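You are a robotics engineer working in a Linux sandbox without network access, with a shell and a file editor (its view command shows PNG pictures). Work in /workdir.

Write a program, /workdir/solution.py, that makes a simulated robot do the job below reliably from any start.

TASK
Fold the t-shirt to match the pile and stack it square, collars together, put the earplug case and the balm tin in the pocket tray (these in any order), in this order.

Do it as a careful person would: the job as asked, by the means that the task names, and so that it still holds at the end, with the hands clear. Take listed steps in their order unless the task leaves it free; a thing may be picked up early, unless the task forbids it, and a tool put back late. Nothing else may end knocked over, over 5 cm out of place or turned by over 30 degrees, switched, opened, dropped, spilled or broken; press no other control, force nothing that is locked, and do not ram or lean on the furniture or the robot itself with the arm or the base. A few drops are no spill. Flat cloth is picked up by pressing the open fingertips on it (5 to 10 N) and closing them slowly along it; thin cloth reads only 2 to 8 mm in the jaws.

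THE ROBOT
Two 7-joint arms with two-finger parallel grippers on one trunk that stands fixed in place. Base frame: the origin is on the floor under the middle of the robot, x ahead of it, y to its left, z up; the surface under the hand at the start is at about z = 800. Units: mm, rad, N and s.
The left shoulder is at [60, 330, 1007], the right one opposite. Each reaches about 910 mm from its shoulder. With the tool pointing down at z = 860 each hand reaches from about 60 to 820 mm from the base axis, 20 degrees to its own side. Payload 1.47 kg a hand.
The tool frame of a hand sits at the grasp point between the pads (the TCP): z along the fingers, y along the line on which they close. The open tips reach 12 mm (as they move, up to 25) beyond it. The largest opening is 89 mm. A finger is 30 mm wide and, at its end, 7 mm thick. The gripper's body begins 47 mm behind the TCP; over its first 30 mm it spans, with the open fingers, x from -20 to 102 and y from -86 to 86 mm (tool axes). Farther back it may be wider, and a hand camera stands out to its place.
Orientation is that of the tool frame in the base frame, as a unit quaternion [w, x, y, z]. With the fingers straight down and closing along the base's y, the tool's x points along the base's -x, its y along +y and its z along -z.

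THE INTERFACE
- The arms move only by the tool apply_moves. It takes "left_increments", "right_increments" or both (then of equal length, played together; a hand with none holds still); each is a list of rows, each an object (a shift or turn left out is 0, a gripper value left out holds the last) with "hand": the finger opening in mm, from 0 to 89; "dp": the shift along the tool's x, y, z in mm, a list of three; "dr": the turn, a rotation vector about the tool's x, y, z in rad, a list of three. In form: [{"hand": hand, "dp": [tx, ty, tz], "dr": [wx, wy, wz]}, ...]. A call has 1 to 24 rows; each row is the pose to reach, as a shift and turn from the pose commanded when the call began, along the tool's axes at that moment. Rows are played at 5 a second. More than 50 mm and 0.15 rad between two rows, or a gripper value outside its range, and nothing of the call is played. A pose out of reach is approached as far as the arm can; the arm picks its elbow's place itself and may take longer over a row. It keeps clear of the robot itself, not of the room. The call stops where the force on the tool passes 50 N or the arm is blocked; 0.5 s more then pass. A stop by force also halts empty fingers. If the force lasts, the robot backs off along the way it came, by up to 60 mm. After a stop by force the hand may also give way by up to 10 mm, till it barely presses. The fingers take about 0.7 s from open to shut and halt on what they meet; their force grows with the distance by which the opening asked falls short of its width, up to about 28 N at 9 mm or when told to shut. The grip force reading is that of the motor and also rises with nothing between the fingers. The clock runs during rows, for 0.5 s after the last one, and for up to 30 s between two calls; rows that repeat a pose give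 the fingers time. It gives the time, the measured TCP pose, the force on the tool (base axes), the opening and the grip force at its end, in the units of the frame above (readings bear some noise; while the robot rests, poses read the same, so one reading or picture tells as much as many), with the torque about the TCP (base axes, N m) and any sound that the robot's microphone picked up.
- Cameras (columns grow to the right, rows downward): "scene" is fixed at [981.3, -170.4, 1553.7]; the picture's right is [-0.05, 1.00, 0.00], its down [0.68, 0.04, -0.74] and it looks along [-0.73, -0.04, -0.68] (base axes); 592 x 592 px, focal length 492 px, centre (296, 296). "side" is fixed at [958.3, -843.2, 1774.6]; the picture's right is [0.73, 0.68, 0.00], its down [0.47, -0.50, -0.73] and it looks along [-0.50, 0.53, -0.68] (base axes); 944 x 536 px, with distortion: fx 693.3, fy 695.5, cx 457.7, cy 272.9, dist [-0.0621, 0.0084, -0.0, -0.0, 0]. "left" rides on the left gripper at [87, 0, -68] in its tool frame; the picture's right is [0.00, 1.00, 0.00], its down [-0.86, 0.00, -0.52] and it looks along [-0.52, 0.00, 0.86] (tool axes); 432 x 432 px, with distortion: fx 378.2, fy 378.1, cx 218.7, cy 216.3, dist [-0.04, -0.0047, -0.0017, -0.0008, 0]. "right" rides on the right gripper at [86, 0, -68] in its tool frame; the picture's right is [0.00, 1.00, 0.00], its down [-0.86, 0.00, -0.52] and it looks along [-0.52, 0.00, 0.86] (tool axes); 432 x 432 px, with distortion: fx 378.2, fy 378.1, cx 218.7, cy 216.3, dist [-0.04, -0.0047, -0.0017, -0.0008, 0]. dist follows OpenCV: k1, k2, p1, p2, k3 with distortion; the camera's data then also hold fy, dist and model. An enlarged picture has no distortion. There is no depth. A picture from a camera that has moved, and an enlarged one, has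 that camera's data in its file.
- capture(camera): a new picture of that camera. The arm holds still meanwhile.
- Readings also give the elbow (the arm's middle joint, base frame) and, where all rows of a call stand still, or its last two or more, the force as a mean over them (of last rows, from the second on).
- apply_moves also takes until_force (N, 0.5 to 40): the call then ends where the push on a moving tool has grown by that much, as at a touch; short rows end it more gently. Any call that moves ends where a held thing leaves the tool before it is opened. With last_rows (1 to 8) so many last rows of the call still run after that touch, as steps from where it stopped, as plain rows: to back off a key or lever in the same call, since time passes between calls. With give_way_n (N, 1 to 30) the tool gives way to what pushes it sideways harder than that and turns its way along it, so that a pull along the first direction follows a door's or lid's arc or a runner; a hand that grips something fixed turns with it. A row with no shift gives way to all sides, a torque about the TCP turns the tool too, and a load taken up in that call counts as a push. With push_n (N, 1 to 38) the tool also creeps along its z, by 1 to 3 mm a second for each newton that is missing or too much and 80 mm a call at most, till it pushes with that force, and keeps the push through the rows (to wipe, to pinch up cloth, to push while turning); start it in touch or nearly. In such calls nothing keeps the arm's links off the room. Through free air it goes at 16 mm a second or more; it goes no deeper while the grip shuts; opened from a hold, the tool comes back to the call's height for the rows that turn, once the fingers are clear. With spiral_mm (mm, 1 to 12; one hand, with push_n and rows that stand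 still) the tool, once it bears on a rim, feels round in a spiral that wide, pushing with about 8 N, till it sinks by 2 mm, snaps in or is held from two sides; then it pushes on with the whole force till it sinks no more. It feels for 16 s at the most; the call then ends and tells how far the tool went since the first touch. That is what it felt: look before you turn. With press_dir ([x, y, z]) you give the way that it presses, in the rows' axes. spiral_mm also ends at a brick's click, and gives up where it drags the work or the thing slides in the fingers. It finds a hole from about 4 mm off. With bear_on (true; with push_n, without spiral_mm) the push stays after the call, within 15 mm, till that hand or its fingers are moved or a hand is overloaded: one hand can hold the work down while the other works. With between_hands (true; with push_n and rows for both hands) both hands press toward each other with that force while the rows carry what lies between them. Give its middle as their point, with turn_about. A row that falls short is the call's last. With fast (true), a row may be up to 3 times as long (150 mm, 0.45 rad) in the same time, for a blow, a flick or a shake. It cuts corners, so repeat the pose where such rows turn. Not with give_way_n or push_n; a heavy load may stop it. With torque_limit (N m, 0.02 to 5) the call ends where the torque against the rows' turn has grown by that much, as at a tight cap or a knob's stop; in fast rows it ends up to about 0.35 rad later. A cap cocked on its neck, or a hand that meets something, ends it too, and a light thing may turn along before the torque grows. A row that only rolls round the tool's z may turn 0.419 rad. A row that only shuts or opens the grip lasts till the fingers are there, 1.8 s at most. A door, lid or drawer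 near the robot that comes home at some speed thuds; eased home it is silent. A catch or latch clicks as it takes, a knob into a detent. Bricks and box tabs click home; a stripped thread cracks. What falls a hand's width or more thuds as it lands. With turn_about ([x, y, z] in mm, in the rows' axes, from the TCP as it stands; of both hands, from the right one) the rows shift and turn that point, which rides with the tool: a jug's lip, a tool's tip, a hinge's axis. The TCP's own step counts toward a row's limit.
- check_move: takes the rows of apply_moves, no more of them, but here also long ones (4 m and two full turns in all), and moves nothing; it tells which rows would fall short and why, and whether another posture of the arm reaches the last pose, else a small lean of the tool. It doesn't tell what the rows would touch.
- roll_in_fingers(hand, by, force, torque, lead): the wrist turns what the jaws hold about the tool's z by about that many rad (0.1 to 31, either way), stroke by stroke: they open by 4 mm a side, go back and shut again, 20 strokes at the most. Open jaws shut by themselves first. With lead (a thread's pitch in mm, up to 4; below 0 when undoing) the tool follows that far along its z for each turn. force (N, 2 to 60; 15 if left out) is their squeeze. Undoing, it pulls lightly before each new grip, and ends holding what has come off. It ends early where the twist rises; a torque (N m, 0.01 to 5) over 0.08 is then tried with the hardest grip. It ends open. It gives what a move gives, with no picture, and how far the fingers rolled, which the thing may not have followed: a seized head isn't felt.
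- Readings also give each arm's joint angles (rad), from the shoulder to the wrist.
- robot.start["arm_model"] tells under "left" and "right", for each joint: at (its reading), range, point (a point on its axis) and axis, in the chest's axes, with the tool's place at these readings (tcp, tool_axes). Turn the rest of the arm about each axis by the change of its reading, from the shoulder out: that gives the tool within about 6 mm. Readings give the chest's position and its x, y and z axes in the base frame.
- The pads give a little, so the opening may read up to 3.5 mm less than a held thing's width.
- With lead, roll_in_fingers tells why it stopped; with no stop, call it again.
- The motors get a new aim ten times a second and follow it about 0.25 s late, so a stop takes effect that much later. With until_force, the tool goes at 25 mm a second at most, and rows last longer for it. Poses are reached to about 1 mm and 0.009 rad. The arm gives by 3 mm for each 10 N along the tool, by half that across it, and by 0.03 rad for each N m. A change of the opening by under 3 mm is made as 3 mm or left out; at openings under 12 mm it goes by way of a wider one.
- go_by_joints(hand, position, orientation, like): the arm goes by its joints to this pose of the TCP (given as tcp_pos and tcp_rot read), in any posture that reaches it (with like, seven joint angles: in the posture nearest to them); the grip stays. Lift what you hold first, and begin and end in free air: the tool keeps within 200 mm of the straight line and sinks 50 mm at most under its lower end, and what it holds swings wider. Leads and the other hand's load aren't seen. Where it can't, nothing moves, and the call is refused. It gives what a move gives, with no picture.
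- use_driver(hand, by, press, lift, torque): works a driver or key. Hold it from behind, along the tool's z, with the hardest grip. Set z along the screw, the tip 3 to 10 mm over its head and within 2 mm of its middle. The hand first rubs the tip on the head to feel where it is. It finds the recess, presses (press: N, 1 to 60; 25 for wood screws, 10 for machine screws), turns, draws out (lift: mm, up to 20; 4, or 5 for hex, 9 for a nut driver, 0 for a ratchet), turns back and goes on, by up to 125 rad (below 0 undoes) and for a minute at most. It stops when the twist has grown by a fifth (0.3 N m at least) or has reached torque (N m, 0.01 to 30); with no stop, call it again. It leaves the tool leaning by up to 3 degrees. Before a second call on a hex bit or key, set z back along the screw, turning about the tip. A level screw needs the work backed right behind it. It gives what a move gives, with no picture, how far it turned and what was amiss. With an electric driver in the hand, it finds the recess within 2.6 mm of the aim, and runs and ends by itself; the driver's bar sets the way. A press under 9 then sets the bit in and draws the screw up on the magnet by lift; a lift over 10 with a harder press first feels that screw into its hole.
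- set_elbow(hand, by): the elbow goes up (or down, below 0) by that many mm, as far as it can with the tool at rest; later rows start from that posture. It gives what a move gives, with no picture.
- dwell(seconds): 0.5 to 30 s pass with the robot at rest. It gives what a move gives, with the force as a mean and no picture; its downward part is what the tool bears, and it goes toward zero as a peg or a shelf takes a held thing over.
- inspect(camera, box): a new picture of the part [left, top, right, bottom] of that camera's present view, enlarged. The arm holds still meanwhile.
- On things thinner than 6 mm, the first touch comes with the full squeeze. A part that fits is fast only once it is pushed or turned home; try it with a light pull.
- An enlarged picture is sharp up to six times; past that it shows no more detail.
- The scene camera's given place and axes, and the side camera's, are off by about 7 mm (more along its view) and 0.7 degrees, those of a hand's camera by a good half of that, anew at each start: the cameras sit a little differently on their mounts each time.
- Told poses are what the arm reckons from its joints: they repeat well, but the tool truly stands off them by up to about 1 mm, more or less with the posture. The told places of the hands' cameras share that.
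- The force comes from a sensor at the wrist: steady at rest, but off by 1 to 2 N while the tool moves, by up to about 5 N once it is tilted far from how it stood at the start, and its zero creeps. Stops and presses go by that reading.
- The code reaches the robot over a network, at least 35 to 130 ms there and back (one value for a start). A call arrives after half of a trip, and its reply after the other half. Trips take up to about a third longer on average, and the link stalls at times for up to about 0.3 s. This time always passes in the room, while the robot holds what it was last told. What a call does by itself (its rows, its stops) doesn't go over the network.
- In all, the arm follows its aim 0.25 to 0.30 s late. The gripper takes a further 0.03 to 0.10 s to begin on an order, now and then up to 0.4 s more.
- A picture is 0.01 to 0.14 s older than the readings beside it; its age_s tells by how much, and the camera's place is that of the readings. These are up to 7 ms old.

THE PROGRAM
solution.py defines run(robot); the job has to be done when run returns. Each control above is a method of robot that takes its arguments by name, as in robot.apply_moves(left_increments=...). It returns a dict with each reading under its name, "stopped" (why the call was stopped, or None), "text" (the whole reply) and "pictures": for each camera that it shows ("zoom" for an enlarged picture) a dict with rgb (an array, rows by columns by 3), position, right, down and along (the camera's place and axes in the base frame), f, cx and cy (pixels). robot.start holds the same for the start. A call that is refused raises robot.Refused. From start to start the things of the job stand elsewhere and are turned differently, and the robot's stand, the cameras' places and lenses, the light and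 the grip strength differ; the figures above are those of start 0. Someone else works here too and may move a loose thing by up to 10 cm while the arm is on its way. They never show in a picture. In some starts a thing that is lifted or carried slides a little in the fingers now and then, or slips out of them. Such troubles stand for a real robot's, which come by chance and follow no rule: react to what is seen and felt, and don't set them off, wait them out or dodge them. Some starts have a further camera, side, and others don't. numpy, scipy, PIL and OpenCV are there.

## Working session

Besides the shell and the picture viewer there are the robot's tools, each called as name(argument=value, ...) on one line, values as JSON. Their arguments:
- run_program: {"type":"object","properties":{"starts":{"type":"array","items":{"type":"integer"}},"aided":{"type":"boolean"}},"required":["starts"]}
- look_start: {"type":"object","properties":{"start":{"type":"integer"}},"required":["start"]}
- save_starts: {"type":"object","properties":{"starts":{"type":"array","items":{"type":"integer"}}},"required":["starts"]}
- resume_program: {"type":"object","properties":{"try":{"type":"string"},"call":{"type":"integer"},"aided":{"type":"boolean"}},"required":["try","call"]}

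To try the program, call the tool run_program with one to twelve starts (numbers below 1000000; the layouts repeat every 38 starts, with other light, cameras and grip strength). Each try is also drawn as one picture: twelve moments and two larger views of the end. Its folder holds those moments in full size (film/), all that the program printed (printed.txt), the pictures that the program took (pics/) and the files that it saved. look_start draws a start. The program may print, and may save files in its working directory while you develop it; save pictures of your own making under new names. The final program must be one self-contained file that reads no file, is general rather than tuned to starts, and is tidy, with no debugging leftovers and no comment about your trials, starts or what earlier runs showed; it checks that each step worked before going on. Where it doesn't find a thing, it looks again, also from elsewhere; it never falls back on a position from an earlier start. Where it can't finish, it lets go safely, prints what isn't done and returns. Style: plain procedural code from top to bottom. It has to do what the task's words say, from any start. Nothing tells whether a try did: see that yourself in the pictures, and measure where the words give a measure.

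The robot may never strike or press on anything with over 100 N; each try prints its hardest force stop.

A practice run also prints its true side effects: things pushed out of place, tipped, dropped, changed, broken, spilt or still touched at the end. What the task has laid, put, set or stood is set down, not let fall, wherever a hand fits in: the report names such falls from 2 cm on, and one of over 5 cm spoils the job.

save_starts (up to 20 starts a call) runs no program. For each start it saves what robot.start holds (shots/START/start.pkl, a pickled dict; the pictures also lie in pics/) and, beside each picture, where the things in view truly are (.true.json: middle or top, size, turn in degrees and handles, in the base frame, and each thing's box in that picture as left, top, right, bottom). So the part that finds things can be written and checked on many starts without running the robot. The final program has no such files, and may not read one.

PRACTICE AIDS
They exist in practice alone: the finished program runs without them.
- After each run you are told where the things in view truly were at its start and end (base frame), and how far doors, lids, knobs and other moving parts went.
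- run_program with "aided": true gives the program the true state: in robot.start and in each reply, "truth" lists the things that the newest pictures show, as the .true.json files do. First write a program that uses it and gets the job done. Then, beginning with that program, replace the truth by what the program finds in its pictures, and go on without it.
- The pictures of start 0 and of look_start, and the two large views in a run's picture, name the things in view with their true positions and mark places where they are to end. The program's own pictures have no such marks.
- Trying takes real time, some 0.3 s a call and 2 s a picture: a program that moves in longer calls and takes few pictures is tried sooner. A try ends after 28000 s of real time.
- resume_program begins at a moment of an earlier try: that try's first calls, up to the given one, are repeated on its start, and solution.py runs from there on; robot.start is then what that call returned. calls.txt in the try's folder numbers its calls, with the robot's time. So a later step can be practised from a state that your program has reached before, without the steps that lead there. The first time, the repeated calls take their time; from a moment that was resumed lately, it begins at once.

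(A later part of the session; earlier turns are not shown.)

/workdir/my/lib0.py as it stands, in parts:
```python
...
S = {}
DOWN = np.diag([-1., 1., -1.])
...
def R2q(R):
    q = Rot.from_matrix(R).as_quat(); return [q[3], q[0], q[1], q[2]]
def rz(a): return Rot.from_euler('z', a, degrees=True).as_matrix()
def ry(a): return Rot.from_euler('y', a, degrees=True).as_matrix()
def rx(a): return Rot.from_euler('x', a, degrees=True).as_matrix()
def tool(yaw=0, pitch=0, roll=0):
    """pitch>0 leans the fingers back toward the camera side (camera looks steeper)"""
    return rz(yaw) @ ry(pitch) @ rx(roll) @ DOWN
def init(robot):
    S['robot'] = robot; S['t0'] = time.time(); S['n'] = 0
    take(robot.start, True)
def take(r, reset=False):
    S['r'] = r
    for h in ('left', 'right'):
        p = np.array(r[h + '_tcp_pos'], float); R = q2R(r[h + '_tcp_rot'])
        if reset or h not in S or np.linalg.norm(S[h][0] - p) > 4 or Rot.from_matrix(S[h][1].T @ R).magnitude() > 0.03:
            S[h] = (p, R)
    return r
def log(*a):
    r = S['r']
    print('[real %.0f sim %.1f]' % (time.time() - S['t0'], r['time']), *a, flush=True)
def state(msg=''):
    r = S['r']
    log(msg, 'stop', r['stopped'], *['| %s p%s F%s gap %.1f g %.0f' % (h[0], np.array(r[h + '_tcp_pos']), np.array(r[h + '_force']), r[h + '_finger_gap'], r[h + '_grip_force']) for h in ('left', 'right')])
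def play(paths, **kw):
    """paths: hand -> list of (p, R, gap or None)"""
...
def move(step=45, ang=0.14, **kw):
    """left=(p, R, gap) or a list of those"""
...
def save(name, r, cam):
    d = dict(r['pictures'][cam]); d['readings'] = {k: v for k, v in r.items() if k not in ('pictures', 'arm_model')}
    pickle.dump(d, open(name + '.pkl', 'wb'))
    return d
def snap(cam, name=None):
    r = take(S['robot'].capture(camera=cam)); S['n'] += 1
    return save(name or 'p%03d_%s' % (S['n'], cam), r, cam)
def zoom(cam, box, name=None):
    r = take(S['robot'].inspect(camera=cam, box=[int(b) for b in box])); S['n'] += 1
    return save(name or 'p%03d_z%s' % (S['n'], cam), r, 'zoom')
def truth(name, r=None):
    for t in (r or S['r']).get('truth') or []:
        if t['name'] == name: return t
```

```bash
cd /workdir && cat > my/kin.py <<'EOF'
def rodr(a, t):
    x, y, z = a; K = np.array([[0, -z, y], [z, 0, -x], [-y, x, 0]])
    return np.eye(3) + np.sin(t) * K + (1 - np.cos(t)) * K @ K
def load_arms(start):
    C = np.array(start['chest axes']).T; c = np.array(start['chest position'])
    S['arm'] = {}
    for h, m in start['arm_model'].items():
        ax = np.array(m['axis']) @ C.T
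        S['arm'][h] = dict(q=np.array(m['at']), lim=np.array(m['range']), pt=np.array(m['point']) @ C.T + c,
                           ax=ax / np.linalg.norm(ax, axis=1)[:, None], p=C @ m['tcp'] + c, R=C @ np.array(m['tool_axes']).T)
def fk(h, q):
    m = S['arm'][h]; R = np.eye(3); t = np.zeros(3); pts = []; axs = []
    for i in range(7):
        pts.append(R @ m['pt'][i] + t); axs.append(R @ m['ax'][i])
        Ri = rodr(m['ax'][i], q[i] - m['q'][i])
        t = t + R @ (m['pt'][i] - Ri @ m['pt'][i]); R = R @ Ri
    return R @ m['p'] + t, R @ m['R'], np.array(pts), np.array(axs)
def ik(h, p, R, q0, qrest=None, it=60):
    q = np.array(q0, float); lim = S['arm'][h]['lim']
    for k in range(it):
        pp, RR, pts, axs = fk(h, q)
        e = np.r_[(p - pp) / 300, Rot.from_matrix(R @ RR.T).as_rotvec()]
        J = np.r_[np.cross(axs, pp - pts).T / 300, axs.T]
        Ji = J.T @ np.linalg.inv(J @ J.T + 2e-3 * np.eye(6))
        dq = Ji @ e
        if qrest is not None and k < it - 15: dq += 0.3 * (np.eye(7) - Ji @ J) @ (qrest - q)
        elif np.abs(e).max() < 1e-3: break
        q = np.clip(q + dq * min(1, 0.4 / (np.abs(dq).max() + 1e-9)), lim[:, 0] + 0.05, lim[:, 1] - 0.05)
    return q, np.abs(e).max()
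EOF
cat my/lib0.py my/kin.py > my/L.py
cat > my/t1.py <<'EOF'
from L import *
np.set_printoptions(precision=2)
for s in range(38):
    d=pickle.load(open(f'/workdir/shots/{s}/start.pkl','rb'))
    print(s,np.array(d['left_joint angles']),np.array(d['right_joint angles']),np.array(d['left_tcp_pos']),np.array(d['right_tcp_pos']))
d=pickle.load(open(f'/workdir/shots/0/start.pkl','rb'))
load_arms(d)
for h in ('left','right'):
    p,R,pts,axs=fk(h,np.zeros(7)); print(h,p,R,pts,axs,sep='\n')
EOF
cd my && python3 t1.py
```

```text
0 [ 0.71 -0.24  0.13  1.81  0.03  1.58 -2.31] [ 1.31 -0.8  -0.68  2.08 -0.47  1.72 -2.42] [ 319.4   26.7 1136.5] [ 373.  -274.1 1111.2]
1 [ 0.41  0.12  0.26  1.43 -0.03  1.6  -2.48] [-1.06 -0.82  0.56  2.14  0.4   1.73  2.55] [ 462.    29.6 1132. ] [ 347.3 -355.3 1116.5]
2 [ 0.72 -0.25  0.12  1.8   0.04  1.58 -2.31] [ 1.27 -0.92 -0.6   2.05 -0.49  1.87 -2.43] [ 319.5   29.3 1138.7] [ 341.2 -312.1 1141.2]
3 [ 0.77 -0.17 -0.1   1.64 -0.02  1.68 -2.47] [ 1.15 -0.63 -0.43  1.95 -0.25  1.77 -2.4 ] [ 383.7   78.6 1171.6] [ 331.9 -208.  1165.2]
4 [ 0.66 -0.02  0.11  1.58  0.    1.59 -2.37] [ 1.1  -0.75 -0.41  2.09 -0.28  1.75 -2.41] [ 391.5    7.2 1137.7] [ 314.6 -234.  1143. ]
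5 [-0.74 -0.27  0.18  2.06  0.05  1.35  2.56] [ 1.1  -0.76 -0.41  2.06 -0.28  1.78 -2.41] [ 404.8  533.6 1056. ] [ 310.8 -238.8 1151.1]
6 [ 0.76  0.13  0.13  1.51 -0.02  1.51 -2.25] [-1.19 -0.55  0.59  1.86  0.3   1.75  2.52] [ 386.4  -63.  1101.2] [ 383.8 -424.2 1165.2]
7 [ 0.7  -0.21  0.13  1.68  0.03  1.68 -2.31] [ 1.16 -0.88 -0.61  2.18 -0.47  1.73 -2.48] [ 319.3   28.3 1171.1] [ 348.1 -304.7 1102.1]
8 [ 0.61  0.07  0.24  1.58 -0.02  1.5  -2.29] [-1.19 -0.39  0.54  2.03  0.2   1.45  2.44] [ 389.4  -39.7 1100.6] [ 393.5 -518.7 1083.8]
9 [ 0.43  0.15  0.27  1.46 -0.04  1.54 -2.44] [ 1.25 -0.82 -0.59  1.95 -0.45  1.88 -2.47] [ 462.8   11.  1110.6] [ 348.5 -303.9 1164.3]
10 [ 0.74  0.03  0.09  1.75 -0.    1.36 -2.31] [-1.07 -0.73  0.4   1.97  0.27  1.85  2.45] [ 390.2  -29.7 1056. ] [ 312.3 -408.5 1177.7]
11 [ 0.61  0.07  0.21  1.38 -0.02  1.69 -2.32] [-1.03 -0.76  0.49  1.98  0.34  1.83  2.58] [ 391.6  -16.3 1166.1] [ 335.8 -359.9 1165.3]
12 [ 0.67 -0.22  0.17  1.74  0.04  1.62 -2.31] [-1.1  -0.55  0.61  1.92  0.31  1.69  2.61] [ 319.3   24.3 1152.1] [ 397.6 -397.7 1145.5]
13 [ 0.74  0.07  0.11  1.58 -0.01  1.49 -2.29] [-1.07 -0.71  0.33  2.    0.22  1.81  2.38] [ 389.1  -43.3 1096.8] [ 294.9 -445.2 1172. ]
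14 [ 0.77 -0.19 -0.07  1.9  -0.01  1.44 -2.44] [ 1.1  -0.73 -0.41  2.07 -0.28  1.76 -2.41] [ 386.4   63.7 1089.6] [ 316.6 -230.7 1146.4]
15 [ 0.86 -0.24 -0.19  1.74 -0.04  1.63 -2.47] [ 1.27 -0.93 -0.61  2.08 -0.5   1.85 -2.42] [ 379.7   93.3 1155.4] [ 342.1 -311.3 1131. ]
16 [ 0.15  0.12  0.42  1.4  -0.05  1.63 -2.58] [ 1.19 -0.88 -0.6   2.11 -0.46  1.79 -2.47] [ 491.2   79.6 1143.5] [ 346.5 -307.2 1122.8]
17 [ 0.41  0.1   0.26  1.61 -0.02  1.44 -2.47] [-1.09 -0.62  0.58  1.98  0.33  1.69  2.58] [ 461.8   24.  1078.5] [ 381.  -395.9 1138.4]
18 [ 0.87  0.03  0.13  1.4  -0.01  1.71 -2.15] [-1.05 -0.4   0.38  1.96  0.14  1.56  2.44] [ 314.7  -59.7 1175.2] [ 370.1 -522.9 1121.3]
19 [ 0.74  0.07  0.11  1.59 -0.01  1.48 -2.29] [-1.24 -0.57  0.56  1.97  0.29  1.67  2.41] [ 389.2  -43.3 1094.4] [ 368.  -464.6 1137.9]
20 [ 0.55  0.18  0.18  1.49 -0.03  1.47 -2.41] [-1.1  -0.66  0.52  1.95  0.32  1.77  2.53] [ 462.6  -13.6 1080.6] [ 357.4 -395.4 1160.5]
21 [ 0.55  0.18  0.17  1.48 -0.03  1.49 -2.42] [-1.24 -0.55  0.71  2.    0.35  1.58  2.54] [ 462.9   -9.6 1087.6] [ 412.7 -420.9 1106.9]
22 [-0.51 -0.27  0.22  1.99  0.06  1.42  2.84] [-1.04 -0.41  0.38  2.03  0.15  1.5   2.44] [ 448.3  428.5 1080.5] [ 370.5 -522.4 1099.4]
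23 [ 0.73  0.02  0.07  1.58 -0.    1.55 -2.33] [-1.07 -0.6   0.6   2.08  0.33  1.57  2.58] [ 391.4  -15.  1121.6] [ 391.8 -402.1 1100.5]
24 [ 0.73  0.02  0.07  1.59  0.    1.53 -2.33] [-1.21 -0.21  0.62  1.58  0.12  1.73  2.56] [ 391.5  -15.7 1116.9] [ 422.4 -515.9 1185. ]
25 [ 0.73  0.01  0.07  1.57 -0.    1.56 -2.34] [ 1.2  -0.89 -0.56  1.99 -0.46  1.92 -2.48] [ 391.6   -9.9 1127.6] [ 330.7 -324.7 1163.4]
26 [ 0.51  0.14  0.18  1.51 -0.02  1.5  -2.45] [ 1.26 -0.94 -0.58  2.05 -0.49  1.91 -2.43] [ 462.8    9.9 1097. ] [ 332.2 -322.1 1145.4]
27 [ 0.66 -0.14  0.05  1.94  0.01  1.34 -2.43] [ 1.32 -0.71 -0.71  2.07 -0.44  1.64 -2.43] [ 389.5   40.5 1056.1] [ 388.9 -250.5 1102.1]
28 [ 0.74  0.05  0.1   1.6  -0.01  1.49 -2.31] [-0.93 -0.39  0.24  2.04  0.09  1.48  2.42] [ 389.9  -33.6 1100.3] [ 355.9 -545.3 1095.3]
29 [ 1.47 -0.85 -0.96  1.69 -0.72  1.93 -2.73] [-1.13 -0.62  0.55  1.87  0.32  1.8   2.56] [ 448.   429.1 1150.2] [ 367.8 -393.4 1175.8]
30 [-1.26 -0.33  0.69  1.78  0.21  1.61  2.56] [-1.28 -0.54  0.67  1.88  0.33  1.69  2.49] [ 430.2  482.8 1139.8] [ 397.4 -435.5 1148. ]
31 [ 0.68 -0.25  0.13  1.72  0.03  1.67 -2.33] [ 1.17 -0.85 -0.54  1.94 -0.43  1.94 -2.52] [ 318.1   40.3 1167. ] [ 329.5 -325.  1176.4]
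32 [ 0.73  0.03  0.09  1.59 -0.    1.52 -2.32] [-1.07 -0.38  0.41  1.94  0.15  1.55  2.46] [ 390.6  -23.7 1110.5] [ 381.  -520.9 1120.2]
33 [ 0.59 -0.15  0.08  1.66  0.01  1.64 -2.47] [ 1.18 -0.85 -0.55  1.94 -0.43  1.93 -2.51] [ 386.2   65.  1157.9] [ 331.2 -322.6 1175. ]
34 [ 0.62  0.02  0.18  1.5  -0.    1.62 -2.34] [-1.24 -0.39  0.72  1.91  0.26  1.53  2.57] [ 392.2   -7.8 1145.5] [ 433.  -458.5 1108.7]
35 [ 0.76 -0.16 -0.04  1.88 -0.01  1.42 -2.43] [-1.06 -0.64  0.63  2.06  0.36  1.62  2.63] [ 388.4   49.2 1081.6] [ 392.1 -371.  1109.7]
36 [ 1.55 -1.19 -0.59  1.82 -0.76  2.29 -2.4 ] [-1.07 -0.69  0.55  2.06  0.35  1.69  2.55] [ 338.5  423.6 1175.2] [ 364.2 -386.6 1126.6]
37 [ 0.58  0.22  0.17  1.42 -0.04  1.51 -2.4 ] [-1.04 -0.72  0.36  2.07  0.24  1.76  2.42] [ 462.1  -24.6 1091. ] [ 307.7 -436.4 1150.5]
left
[ -40.95  329.94 1889.37]
[[-1. -0. -0.]
 [ 0. -1. -0.]
 [-0. -0.  1.]]
[[  60.17  329.99 1007.1 ]
 [  60.17  329.99 1007.1 ]
 [  60.2   329.95 1300.13]
 [ 112.63  329.94 1300.09]
 [  35.15  330.04 1642.6 ]
 [  35.15  330.04 1642.6 ]
 [ -40.93  329.98 1739.57]]
[[ 0.  0. -1.]
 [ 0.  1.  0.]
 [-0.  0. -1.]
 [ 0.  1. -0.]
 [ 0.  0. -1.]
 [ 0.  1.  0.]
 [ 0.  0. -1.]]
right
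[ -40.98 -329.84 1889.46]
[[-1. -0.  0.]
 [ 0. -1.  0.]
 [ 0.  0.  1.]]
[[  60.03 -330.01 1007.1 ]
 [  60.03 -330.01 1007.1 ]
 [  60.05 -330.05 1300.12]
 [ 112.49 -330.03 1300.14]
 [  35.01 -329.98 1642.66]
 [  35.01 -329.98 1642.66]
 [ -41.03 -329.89 1739.66]]
[[ 0.  0.  1.]
 [ 0.  1.  0.]
 [ 0.  0.  1.]
 [ 0.  1. -0.]
 [ 0.  0.  1.]
 [ 0.  1.  0.]
 [ 0.  0.  1.]]
```

```bash
cd /workdir && python3 - <<'EOF'
s=open('my/lib0.py').read()
s=s.replace("""    S['r'] = r
    for h in""","""    if 'left_tcp_pos' not in r:
        S['last'] = r; return r
    S['r'] = S['last'] = r
    for h in""")
s=s.replace('''    """pitch>0 leans the fingers back toward the camera side (camera looks steeper)"""
    return rz(yaw) @ ry(pitch) @ rx(roll) @ DOWN''','''    """yaw: direction of the camera side; pitch>0 leans the fingers toward that side"""
    return rz(yaw) @ ry(-pitch) @ rx(roll) @ np.diag([1., -1., -1.])''')
s=s.replace("d['readings'] = {k: v for k, v in r.items() if k not in ('pictures', 'arm_model')}","d['readings'] = {k: v for k, v in S['r'].items() if k not in ('pictures', 'arm_model')}; d['truth'] = r.get('truth')")
s=s.replace("(r or S['r']).get('truth')","(r or S['last']).get('truth')")
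s=s.replace("take(robot.start, True)","take(robot.start, True)\n    if 'arm_model' in robot.start: load_arms(robot.start)\n    else: load_arms(pickle.load(open('/workdir/shots/0/start.pkl', 'rb')))")
open('my/lib0.py','w').write(s)
EOF
cat >> my/kin.py <<'EOF'
def natural(h, p, R):
    sh = S['arm'][h]['pt'][0]; w = np.array(p) - 247 * R[:, 2] - sh
    az = np.arctan2(w[1], w[0]); sg = -1 if h == 'left' else 1
    best = None
    for q7 in (0, -2, 2):
        q0 = np.array([sg * az, 0.2, 0, 1.4, 0, 1.5, q7])
        q, e = ik(h, np.array(p, float), R, q0, q0)
        c = e * 1000 + abs(q[6]) * 0.2 + abs(q[2]) + abs(q[4])
        if best is None or c < best[0]: best = (c, q, e)
    return best[1], best[2]
def goj(h, p, R):
    q, e = natural(h, p, R)
    r = S['robot'].go_by_joints(hand=h, position=[float(v) for v in p], orientation=[float(v) for v in R2q(R)], like=q.tolist())
    take(r, True); log('goj', h, 'err %.3f' % e, np.round(q, 2).tolist(), r[h + '_joint angles'], r['stopped'])
    return r
EOF
cat > my/e1.py <<'EOF'
def run(robot):
    init(robot); state('start')
    r = goj('left', [350, 330, 1200], tool(0, 20)); state('l')
    r = goj('right', [520, -560, 1400], tool(0, 31)); state('up'); print(r['text'], list(r['pictures']))
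    snap('right'); log('snap'); print(S['last']['text'], list(S['last']))
    zoom('right', [0, 0, 432, 432]); log('zoom'); print(S['last']['pictures']['zoom']['rgb'].shape)
    move(right=([480, -720, 1200], tool(0, 31), 89)); state('pile')
    snap('right'); print(truth('folded crew t-shirt'))
    move(right=([450, -500, 1150], tool(0, 31), 89)); state('heap')
    snap('right')
    zoom('right', [108, 108, 324, 324]); log('zoom'); print(S['last']['pictures']['zoom']['rgb'].shape)
    zoom('scene', [40, 320, 200, 480]); log('zoom')
    take(robot.dwell(seconds=5)); log('dwell')
    move(right=([480, -499, 1000], tool(0, 0), 60)); state('above')
    move(right=([480, -499, 890], tool(0, 0), 60)); state('down')
    move(right=[(None, None, 0)]*3); state('shut')
    move(right=([480, -350, 1250], tool(0, 0), 0)); state('lift')
    snap('scene'); snap('side')
    move(right=([480, -300, 1500], tool(0, 60), 0)); state('lift')
    snap('scene'); snap('side'); print(truth('blue crew t-shirt'))
EOF
cat my/lib0.py my/kin.py > my/L.py; cat my/L.py my/e1.py > solution.py; cd my; python3 -c "
from L import *
load_arms(pickle.load(open('/workdir/shots/0/start.pkl','rb')))
np.set_printoptions(precision=2)
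print(natural('right',[520, -560, 1400], tool(0, 31)), natural('left',[350, 330, 1200], tool(0, 20)), natural('right',[480, -300, 1500], tool(0, 60)))
"
```

```text
(array([-0.67,  0.45,  0.17,  0.24,  0.21,  1.97, -0.4 ]), np.float64(0.03874527137904503)) (array([-0.55, -0.87,  0.24,  2.13,  0.31,  1.53, -0.32]), np.float64(6.266190207137751e-06)) (array([-0.31, -0.42,  0.22,  1.36,  0.15,  1.15, -0.03]), np.float64(1.0867901729860438e-05))
```

run_program(starts=[0], aided=true)

```text
start 0: the program crashed; ended at 3 s after 2 calls; force stops 0; side effects: none; picture: runs/005_start0/film.png
truly, at the start (base frame, mm): blue crew t-shirt middle [480.0, -499.0, 845.0], its own corners (two of the hem, then the upper outer ends) [[373.0, -510.0, 808.0], [492.0, -492.0, 801.0], [379.0, -567.0, 801.0], [406.0, -442.0, 801.0]], the middle of its top edge [609.0, -528.0, 803.0], 11% lying open; earplug case middle [461.0, 128.0, 810.0], turned -61.0 degrees; pocket tray top [355.0, 95.0, 804.0], turned -97.0 degrees; balm tin middle [456.0, 17.0, 810.0], turned -90.0 degrees; pocket tray middle [355.0, 95.0, 812.0], turned -97.0 degrees; drill driver chuck middle [737.0, -40.0, 1007.0], turned to -0.0 degrees (shut 0.0, open 360.0)
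truly, at the end (base frame, mm): blue crew t-shirt middle [480.0, -499.0, 845.0], its own corners (two of the hem, then the upper outer ends) [[373.0, -510.0, 808.0], [492.0, -492.0, 801.0], [379.0, -567.0, 801.0], [406.0, -442.0, 801.0]], the middle of its top edge [609.0, -528.0, 803.0], 11% lying open; earplug case middle [461.0, 128.0, 810.0], turned -61.0 degrees; pocket tray top [355.0, 95.0, 804.0], turned -97.0 degrees; balm tin middle [456.0, 17.0, 810.0], turned -90.0 degrees; drill driver chuck middle [737.0, -40.0, 1007.0], turned to -0.0 degrees (shut 0.0, open 360.0)
truly, parts that move: drill driver chuck turns from 0 (shut) to 360 (open) degrees: -0 at the start, -0 to -0 on the way, -0 at the end
[real 0 sim 0.0] start stop None | l p[ 319.4   26.7 1136.5] F[0. 0. 0.] gap 88.8 g 0 | r p[ 373.  -274.1 1111.2] F[0. 0. 0.] gap 88.8 g 0
[real 4 sim 3.1] goj left err 0.000 [-0.55, -0.87, 0.24, 2.13, 0.31, 1.53, -0.32] [-0.513, -0.86, 0.227, 2.126, 0.284, 1.525, -0.298] None
[real 4 sim 3.1] l stop None | l p[ 350.1  330.2 1199.9] F[ 0.6 -0.1 -0.1] gap 88.8 g 0 | r p[ 373.  -274.1 1111.2] F[0. 0. 0.] gap 88.8 g 0
Traceback (most recent call last):
  File "solution.py", line 131, in run
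    r = goj('right', [520, -560, 1400], tool(0, 31)); state('up'); print(r['text'], list(r['pictures']))
  File "solution.py", line 125, in goj
    r = S['robot'].go_by_joints(hand=h, position=[float(v) for v in p], orientation=[float(v) for v in R2q(R)], like=q.tolist())
Refused: it found no way there; nothing moved
```

```bash
cd /workdir && sed -i 's/\[520, -560, 1400\]/[480, -560, 1370]/' my/e1.py; cat my/L.py my/e1.py > solution.py; cd my; python3 -c "
from L import *
load_arms(pickle.load(open('/workdir/shots/0/start.pkl','rb')))
np.set_printoptions(precision=2)
print(natural('right',[480, -560, 1370], tool(0, 31)))
"
```

```text
(array([-0.69,  0.01,  0.01,  0.99,  0.33,  1.69, -0.56]), np.float64(9.375678323076271e-06))
```

run_program(starts=[0], aided=true)

```text
start 0: the program ran to its end; ended at 32 s after 20 calls; force stops 0; side effects: crew tee is still touched; picture: runs/006_start0/film.png
truly, at the start (base frame, mm): blue crew t-shirt middle [480.0, -499.0, 845.0], its own corners (two of the hem, then the upper outer ends) [[373.0, -510.0, 808.0], [492.0, -492.0, 801.0], [379.0, -567.0, 801.0], [406.0, -442.0, 801.0]], the middle of its top edge [609.0, -528.0, 803.0], 11% lying open; earplug case middle [461.0, 128.0, 810.0], turned -61.0 degrees; pocket tray top [355.0, 95.0, 804.0], turned -97.0 degrees; balm tin middle [456.0, 17.0, 810.0], turned -90.0 degrees; pocket tray middle [355.0, 95.0, 812.0], turned -97.0 degrees; drill driver chuck middle [737.0, -40.0, 1007.0], turned to -0.0 degrees (shut 0.0, open 360.0)
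truly, at the end (base frame, mm): blue crew t-shirt middle [521.0, -300.0, 1302.0], its own corners (two of the hem, then the upper outer ends) [[446.0, -310.0, 1200.0], [516.0, -386.0, 1192.0], [601.0, -314.0, 1129.0], [474.0, -254.0, 1103.0]], the middle of its top edge [567.0, -263.0, 1174.0], 9% lying open; earplug case middle [461.0, 128.0, 810.0], turned -61.0 degrees; pocket tray top [355.0, 95.0, 804.0], turned -97.0 degrees; balm tin middle [456.0, 17.0, 810.0], turned -90.0 degrees
truly, parts that move: drill driver chuck turns from 0 (shut) to 360 (open) degrees: -0 at the start, -0 to -0 on the way, -0 at the end
 0
time: 6.2
left_tcp_pos: [349.6, 329.4, 1200.4]
left_tcp_rot: [0.001, 0.985, 0.002, 0.173]
left_force: [0.4, 0.0, -0.1]
left_ft_torque: [0.02, 0.08, 0.02]
left_finger_gap: 88.8
left_grip_force: 0.0
left_joint angles: [-0.511, -0.86, 0.229, 2.124, 0.284, 1.527, -0.293]
left_elbow: [-99.1, 227.1, 1237.0]
right_tcp_pos: [480.3, -560.8, 1369.8]
right_tcp_rot: [-0.001, 0.964, -0.001, 0.266]
right_force: [0.1, 0.5, -0.4]
right_ft_torque: [-0.07, -0.01, -0.04]
right_finger_gap: 88.8
right_grip_force: 0.0
right_joint angles: [-0.546, 0.021, -0.133, 0.981, 0.332, 1.698, -0.559]
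right_elbow: [106.0, -365.8, 1299.1]
chest position: [0.1, -0.1, 1007.1]
chest axes: [[1.0, 0.0, 0.0], [0.0, 1.0, 0.0], [0.0, 0.0, 1.0]] []
[real 12 sim 6.2] snap
taken ['stopped', 'text', 'taken', 'truth', 'pictures']
[real 13 sim 6.2] zoom
(432, 432, 3)
[real 17 sim 8.9] pile stop None | l p[ 349.7  329.9 1200.1] F[ 0.4  0.  -0.3] gap 88.8 g 0 | r p[ 481.  -719.5 1201.5] F[ 0.1  0.5 -0.1] gap 88.8 g 0
{'name': 'folded crew t-shirt', 'centre': [510.0, -737.0, 829.0], 'size': [286.0, 372.0, 20.0], 'yaw': -84.0, 'tilt': 0, 'foot_top_z': [820.0, 839.0]}
[real 22 sim 11.7] heap stop None | l p[ 349.7  329.9 1200.1] F[ 0.3  0.2 -0.2] gap 88.8 g 0 | r p[ 450.6 -500.3 1150.4] F[ 0.1  0.5 -0.1] gap 88.8 g 0
[real 24 sim 11.7] zoom
(432, 432, 3)
[real 26 sim 11.7] zoom
[real 32 sim 17.6] dwell
[real 35 sim 19.0] above stop None | l p[ 349.8  330.1 1200.1] F[ 0.6  0.  -0.1] gap 88.8 g 0 | r p[ 481.3 -499.3 1001.7] F[0.1 0.3 0.4] gap 60.0 g 0
[real 51 sim 20.4] down stop None | l p[ 349.9  329.9 1200.1] F[ 0.8  0.1 -0.1] gap 88.8 g 0 | r p[ 480.9 -500.   890.9] F[ 0.  -0.1  0.9] gap 60.0 g 0
[real 176 sim 26.4] shut stop None | l p[ 349.9  329.9 1200.1] F[ 0.7  0.2 -0.2] gap 88.8 g 0 | r p[ 480.6 -499.8  891.1] F[-0.2  0.2  0.9] gap 7.2 g 14
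[real 224 sim 29.0] lift stop None | l p[ 349.8  329.9 1200.1] F[ 0.6  0.1 -0.1] gap 88.8 g 0 | r p[ 479.8 -350.  1250.3] F[-0.4  0.3 -1. ] gap 6.8 g 13
[real 262 sim 31.5] lift stop None | l p[ 349.9  329.8 1200.1] F[ 0.7  0.1 -0.1] gap 88.8 g 0 | r p[ 479.3 -299.3 1499.7] F[ 0.2  0.9 -0.9] gap 6.8 g 13
{'name': 'blue crew t-shirt', 'centre': [521.0, -300.0, 1302.0], 'corners': [[636.0, -282.0, 1271.0], [560.0, -192.0, 1165.0], [409.0, -317.0, 1215.0], [498.0, -407.0, 1206.0]], 'top_z': 1516.0, 'own_corners': [[447.0, -310.0, 1200.0], [516.0, -385.0, 1192.0], [603.0, -314.0, 1129.0], [475.0, -253.0, 1103.0]], 'lies_open': 0.09, 'neck': [568.0, -262.0, 1174.0]}
```

View /workdir/runs/006_start0/film.png

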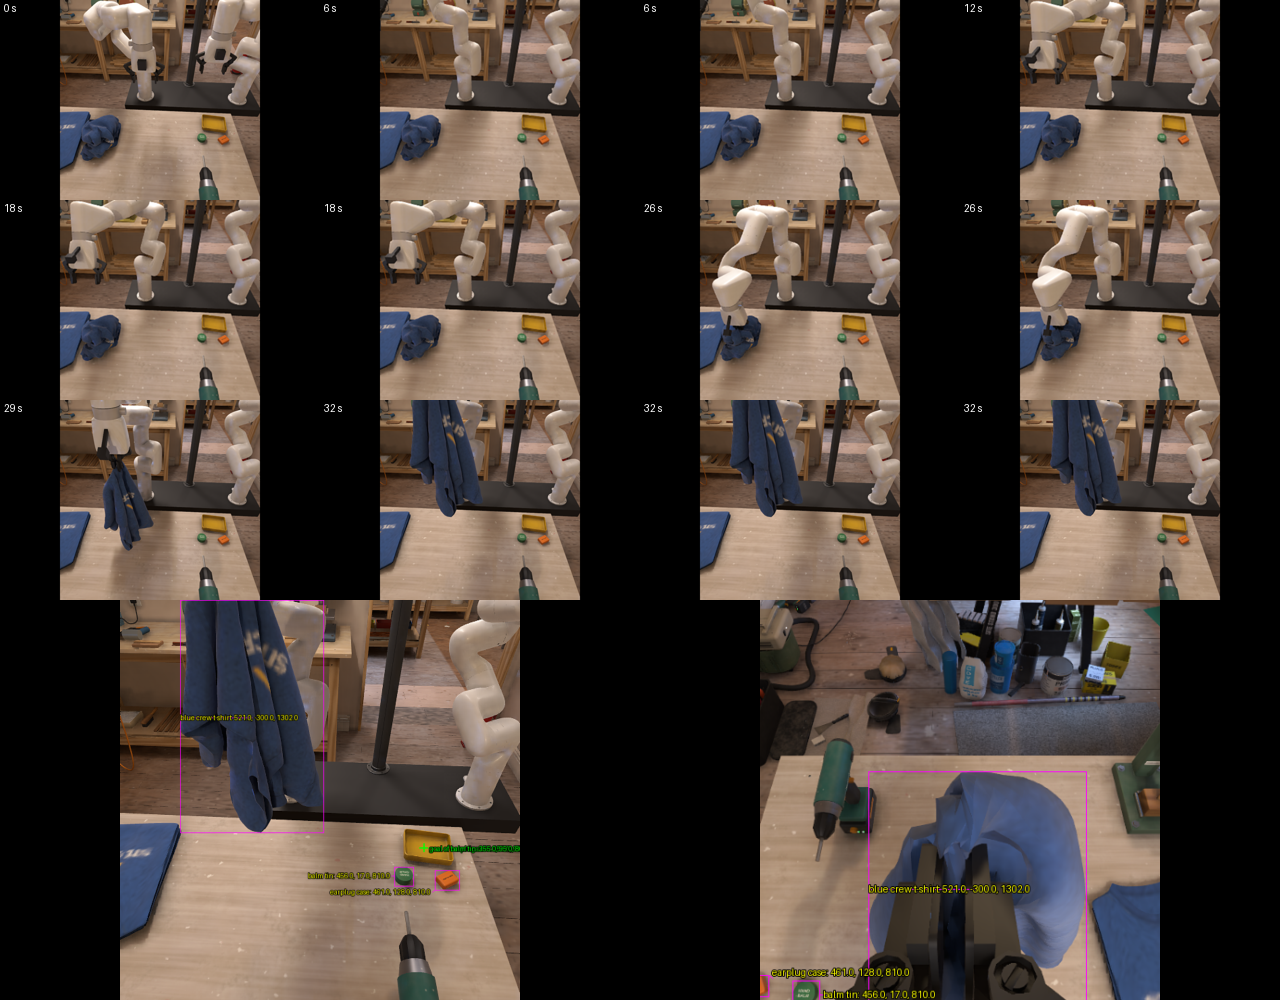

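```bash
cd /workdir; ls -R runs/006_start0; cat runs/006_start0/calls.txt | cut -c1-200; ls
```

```text
runs/006_start0:
calls.txt
film
film.png
p001_right.pkl
p002_zright.pkl
p003_right.pkl
p004_right.pkl
p005_zright.pkl
p006_zscene.pkl
p007_scene.pkl
p008_side.pkl
p009_scene.pkl
p010_side.pkl
pics
printed.txt
solution.py

runs/006_start0/film:
00_0s.png
01_6s.png
02_6s.png
03_12s.png
04_18s.png
05_18s.png
06_26s.png
07_26s.png
08_29s.png
09_32s.png
10_32s.png
11_32s.png

runs/006_start0/pics:
000_left.json
000_left.png
000_right.json
000_right.png
000_scene.json
000_scene.png
000_side.json
000_side.png
004_right.json
004_right.png
005_zoom.json
005_zoom.png
007_right.json
007_right.png
010_right.json
010_right.png
011_zoom.json
011_zoom.png
012_zoom.json
012_zoom.png
020_scene.json
020_scene.png
021_side.json
021_side.png
023_scene.json
023_scene.png
024_side.json
024_side.png
1 3.1 s go_by_joints
2 6.2 s go_by_joints
3 6.2 s capture
4 6.3 s inspect
5 8.9 s apply_moves
6 9.0 s capture
7 11.7 s apply_moves
8 11.8 s capture
9 11.9 s inspect
10 12.0 s inspect
11 17.6 s dwell
12 19.0 s apply_moves
13 20.4 s apply_moves
14 26.4 s apply_moves
15 29.0 s apply_moves
16 29.1 s capture
17 29.1 s capture
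18 31.5 s apply_moves
19 31.6 s capture
20 31.7 s capture
my
pics
runs
shots
solution.py
start0
```

```bash
cd /workdir && cat > my/mm.py <<'EOF'
import sys, numpy as np, cv2, pickle, os
from PIL import Image
out=sys.argv[1]; cols=int(sys.argv[2]); H=int(sys.argv[3]); ims=[]
for f in sys.argv[4:]:
    im=pickle.load(open(f,'rb'))['rgb'] if f.endswith('pkl') else np.array(Image.open(f).convert('RGB'))
    s=H/im.shape[0]
    im=cv2.resize(im,None,fx=s,fy=s,interpolation=cv2.INTER_AREA if s<1 else cv2.INTER_CUBIC).copy()
    cv2.putText(im,os.path.basename(f)[:-4],(3,14),0,0.5,(255,255,0),1); ims.append(im)
rows=[np.hstack(ims[i:i+cols]) for i in range(0,len(ims),cols)]
W=max(r.shape[1] for r in rows)
Image.fromarray(np.vstack([np.pad(r,((0,0),(0,W-r.shape[1]),(0,0))) for r in rows])).save(out)
EOF
R=runs/006_start0; python3 my/mm.py my/v.png 2 700 $R/p002* $R/p003* $R/p004* $R/p006*; python3 my/mm.py my/v2.png 2 500 $R/p007* $R/p008* $R/p009* $R/p010*; cat $R/pics/005_zoom.json $R/pics/011_zoom.json
```

```text
{"position": [519.5, -560.7, 1472.4], "right": [-0.0009, -1.0, 0.0012], "down": [-1.0, 0.0009, 0.0053], "along": [-0.0053, -0.0012, -1.0], "f": 365.9, "cx": 218.3, "cy": 215.3, "age_s": 0.039}{"position": [489.7, -500.6, 1253.2], "right": [0.0012, -1.0, -0.0008], "down": [-1.0, -0.0012, -0.0], "along": [0.0, 0.0008, -1.0], "f": 750.8, "cx": 221.1, "cy": 216.1, "age_s": 0.04}
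```

View /workdir/my/v.png

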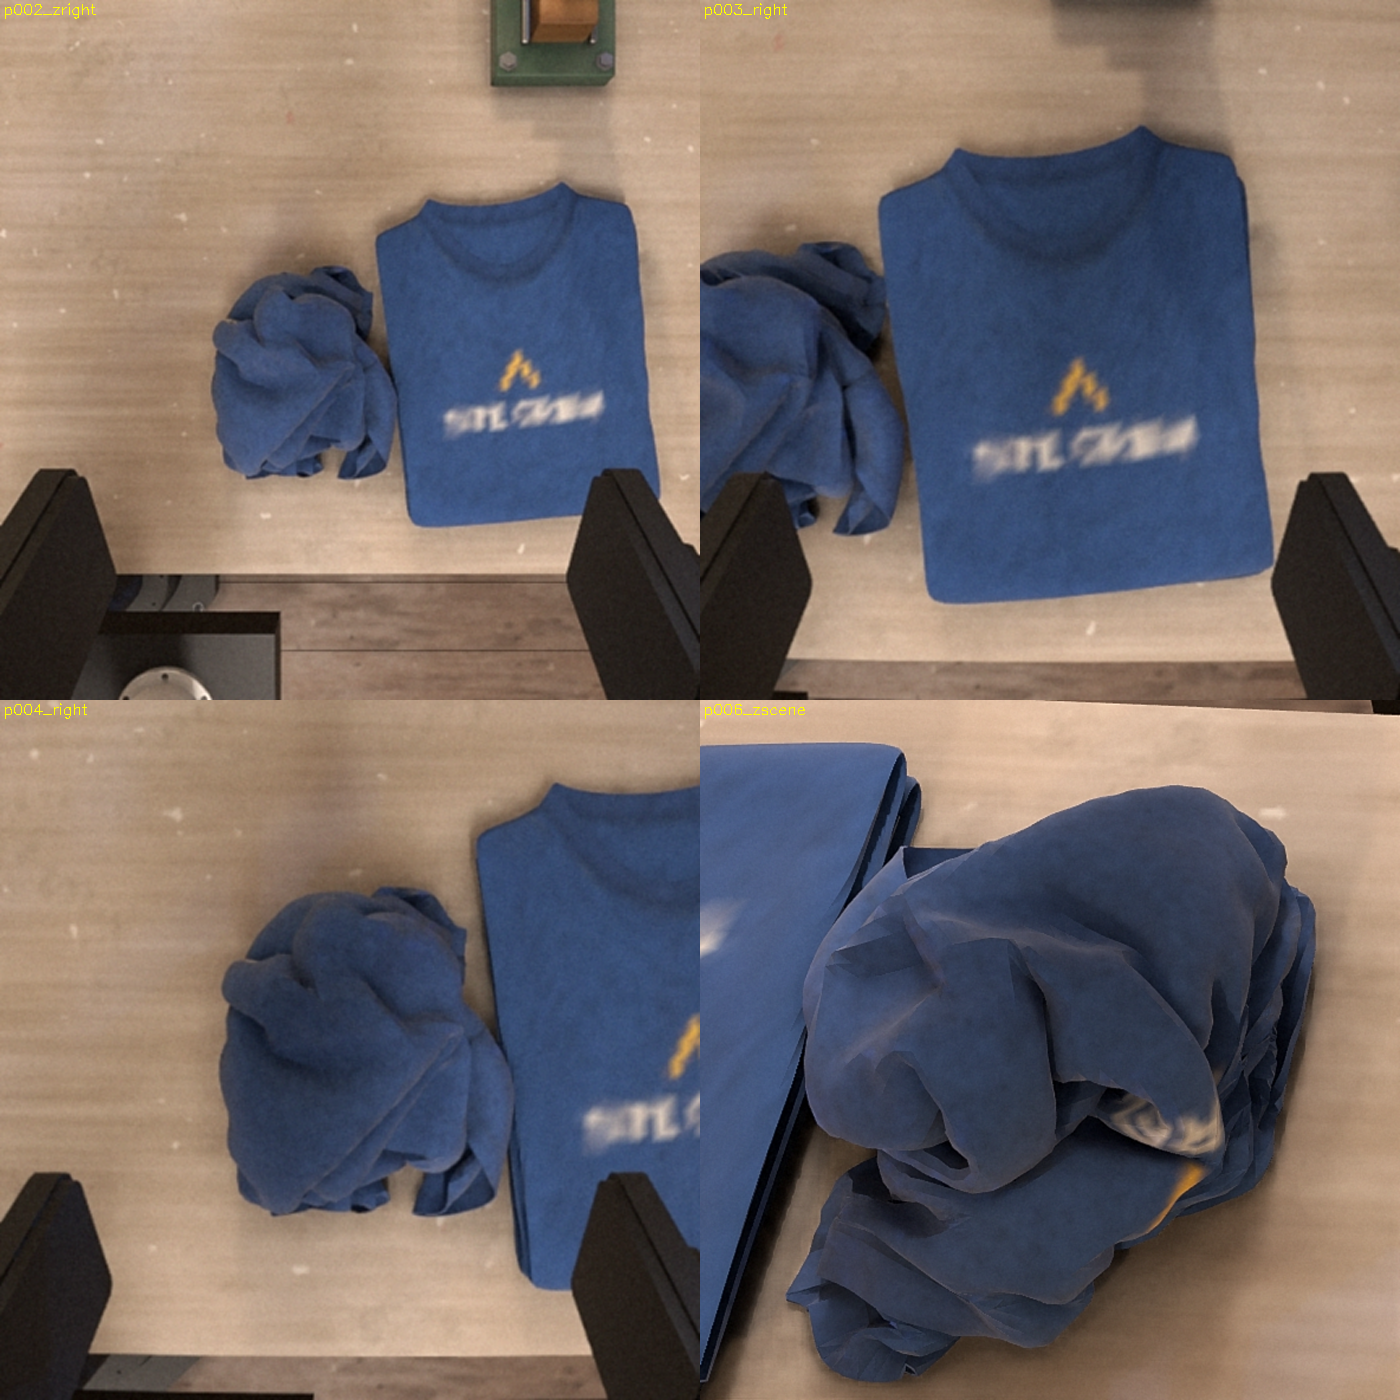

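View /workdir/my/v2.png

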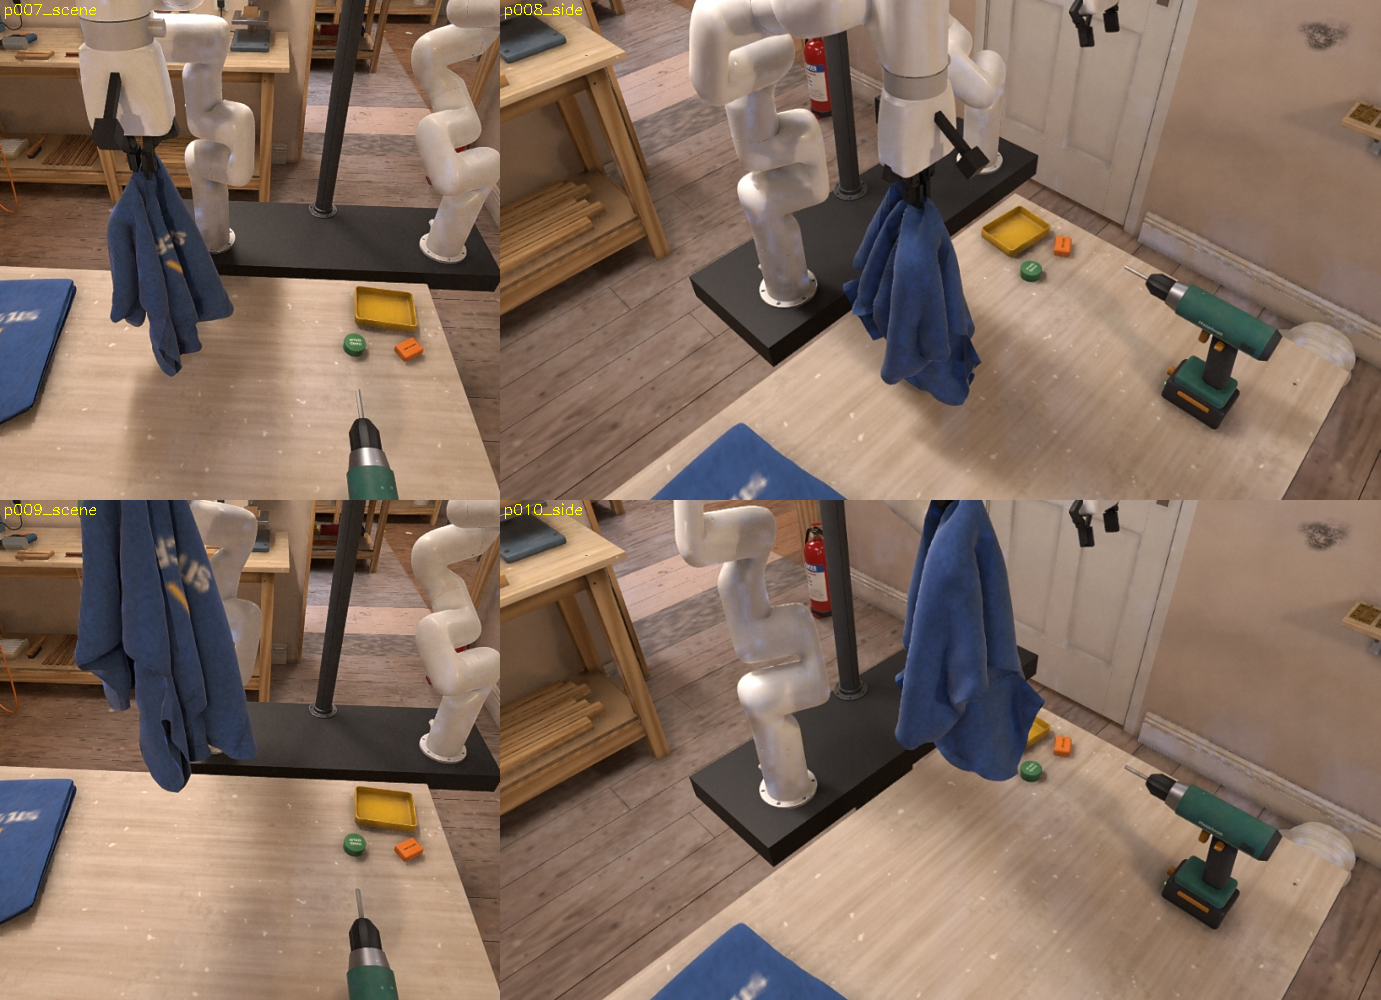

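```bash
cd /workdir && cat >> my/kin.py <<'EOF'
def tip(g):
    return 12 + np.sqrt(55 ** 2 - (35.465 - (89 - g) / 2) ** 2) - 42.04
def layout(start):
    best = None
    for s in range(38):
        d = pickle.load(open(f'/workdir/shots/{s}/start.pkl', 'rb'))
        e = sum(np.abs(np.array(d[k]) - start[k]).sum() for k in ('left_tcp_pos', 'right_tcp_pos'))
        if best is None or e < best[0]: best = (e, s)
    return best[1]
SH = {'left': np.array([60, 330, 1007.]), 'right': np.array([60, -330, 1007.])}
def wrist_dist(h, p, R):
    w = np.array(p) - 247 * R[:, 2] - SH[h]; a = w @ R[:, 2]
    return np.hypot(a, np.sqrt(max(w @ w - a * a, 0)) - 76)
def lean(h, p, R, lim=615):
    """least outward lean that brings the pose into reach"""
    d = np.array(p) - SH[h]; ax = np.cross(R[:, 2], d); ax /= np.linalg.norm(ax)
    for a in range(0, 120, 2):
        Q = rodr(ax, np.radians(a)) @ R
        if wrist_dist(h, p, Q) <= lim: break
    return Q
def L(h, p, R, g=None): return (np.array(p, float), lean(h, p, R), g)
def shut(h, g0, n=4, hold=3):
    p, R = S[h]
    return [(p - R[:, 2] * (tip(g) - tip(g0)) + [0, 0, 0.2 * (k % 2)], R, g) for k, g in enumerate(list(np.linspace(g0, 0, n + 1)[1:]) + [0] * hold)]
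def shirt(cam='scene'):
    snap(cam); t = truth('blue crew t-shirt'); log('truth', t); return t
EOF
cat my/lib0.py my/kin.py > my/L.py
cat > my/e2.py <<'EOF'
def sm(msg, **kw):
    r = move(**kw); state(msg)
    for l in r['text'].split('\n'):
        if 'reach' in l or 'sound' in l or 'left the' in l: print('   ', l)
    return r
def run(robot):
    init(robot); k = layout(robot.start); print('layout', k, os.getcwd(), time.ctime())
    t = truth('blue crew t-shirt'); c = np.array(t['centre']); nk = np.array(t['neck'])
    goj('left', [400, 330, 1150], tool(-80, 100))
    goj('right', [480, -500, 1100], tool(0, 10))
    if k == 0:
        u = nk - c; u[2] = 0; u /= np.linalg.norm(u); p = nk - 15 * u; R = tool(np.degrees(np.arctan2(u[1], u[0])))
        sm('above', right=([p[0], p[1], 960], R, 60))
        sm('down', right=([p[0], p[1], 802 + tip(60)], R, 60))
        play({'right': shut('right', 60)}); state('shut')
        sm('lift', right=[([p[0], p[1], 1000], R), L('right', [560, -420, 1250], tool(0)), L('right', [560, -300, 1480], tool(0))])
        shirt('scene'); snap('side'); snap('left')
        sm('lay', right=[L('right', [760, -300, 1400], tool(0)), L('right', [620, -300, 1100], tool(0)), L('right', [450, -300, 900], tool(0)), L('right', [300, -300, 850], tool(0))])
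        sm('open', right=[([300, -300, 851], None, 40), ([300, -300, 852], None, 60), ([300, -300, 1000], None, 89), ([520, -300, 1380], tool(0, 31))])
        shirt('right'); snap('scene')
        take(robot.dwell(seconds=2)); log('dwell')
        take(robot.dwell(seconds=2)); log('dwell')
    elif k == 21:
        p = np.array([506, -713 + 143 + 40, 0]) + [130, 0, 0]
        sm('above', right=([p[0], p[1], 900], tool(0), 0))
        sm('down', right=([p[0], p[1], 832], tool(0), 0))
        for i in range(4):
            r = sm('push', right=(S['right'][0] + [0, -14, 0], None), step=7, until_force=12)
            if r['stopped']: break
        sm('up', right=[(S['right'][0] + [0, 10, 0], None), (S['right'][0] + [0, 10, 100], None), ([480, -720, 1200], tool(0, 31), 89)])
        snap('right'); print([t for t in S['last']['truth'] if 'folded' in t['name']])
    else:
        sm('above', right=([c[0], c[1], 1000], tool(-90), 60))
        sm('down', right=([c[0], c[1], 890], None, 60))
        play({'right': shut('right', 60)}); state('shut')
        sm('lift', right=[([c[0], c[1], 1050], None), ([430, -330, 1250], tool(0)), ([400, -200, 1300], tool(90))])
        t = shirt('scene'); snap('left')
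        hem = max(t['own_corners'][:2], key=lambda q: q[1]); hem = np.array(hem)
        R = tool(-80, 80); z = R[:, 2]; g = hem + [0, 0, 15] + 5 * z
        sm('pre', left=(g - 90 * z, R, 80)); t = shirt('left')
        hem = np.array(min(t['own_corners'][:2], key=lambda q: np.linalg.norm(q - hem))); g = hem + [0, 0, 12] + 5 * z
        sm('in', left=(g, R, 80)); shirt('left')
        play({'left': shut('left', 80)}); state('shut')
        sm('swap', right=[([400, -200, 1301], None, 60), ([400, -230, 1310], None, 89), ([400, -450, 1300], tool(45, 30))], left=[(g + [0, 0, 100], R), (g + [0, 0, 200], R), ([450, -100, 1550], tool(-60, 90))])
        t = shirt('scene'); snap('side')
    print(time.ctime())
EOF
cat my/L.py my/e2.py > solution.py; cd my; python3 -c "
from L import *
load_arms(pickle.load(open('/workdir/shots/0/start.pkl','rb')))
np.set_printoptions(precision=2)
print(natural('left',[400, 330, 1150], tool(-80, 100)), natural('left',[400, -100, 1000], tool(-80, 80)), natural('left',[450, -100, 1550], tool(-60, 90)), natural('right',[400, -200, 1300], tool(90)), sep='\n')
"
```

```text
(array([-0.64, -0.12, -0.14,  2.35,  1.31,  2.14, -2.25]), np.float64(5.143370297552016e-06))
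(array([ 0.43,  0.39,  0.07,  2.36, -1.  , -1.14,  0.32]), np.float64(2.9394204287367537e-05))
(array([ 0.8 , -0.07,  0.  ,  1.31,  0.65,  0.41, -0.61]), np.float64(7.879964286075243e-05))
(array([ 0.34, -0.06,  0.02,  1.09,  0.  ,  2.11, -1.21]), np.float64(0.0007948588878980444))
```

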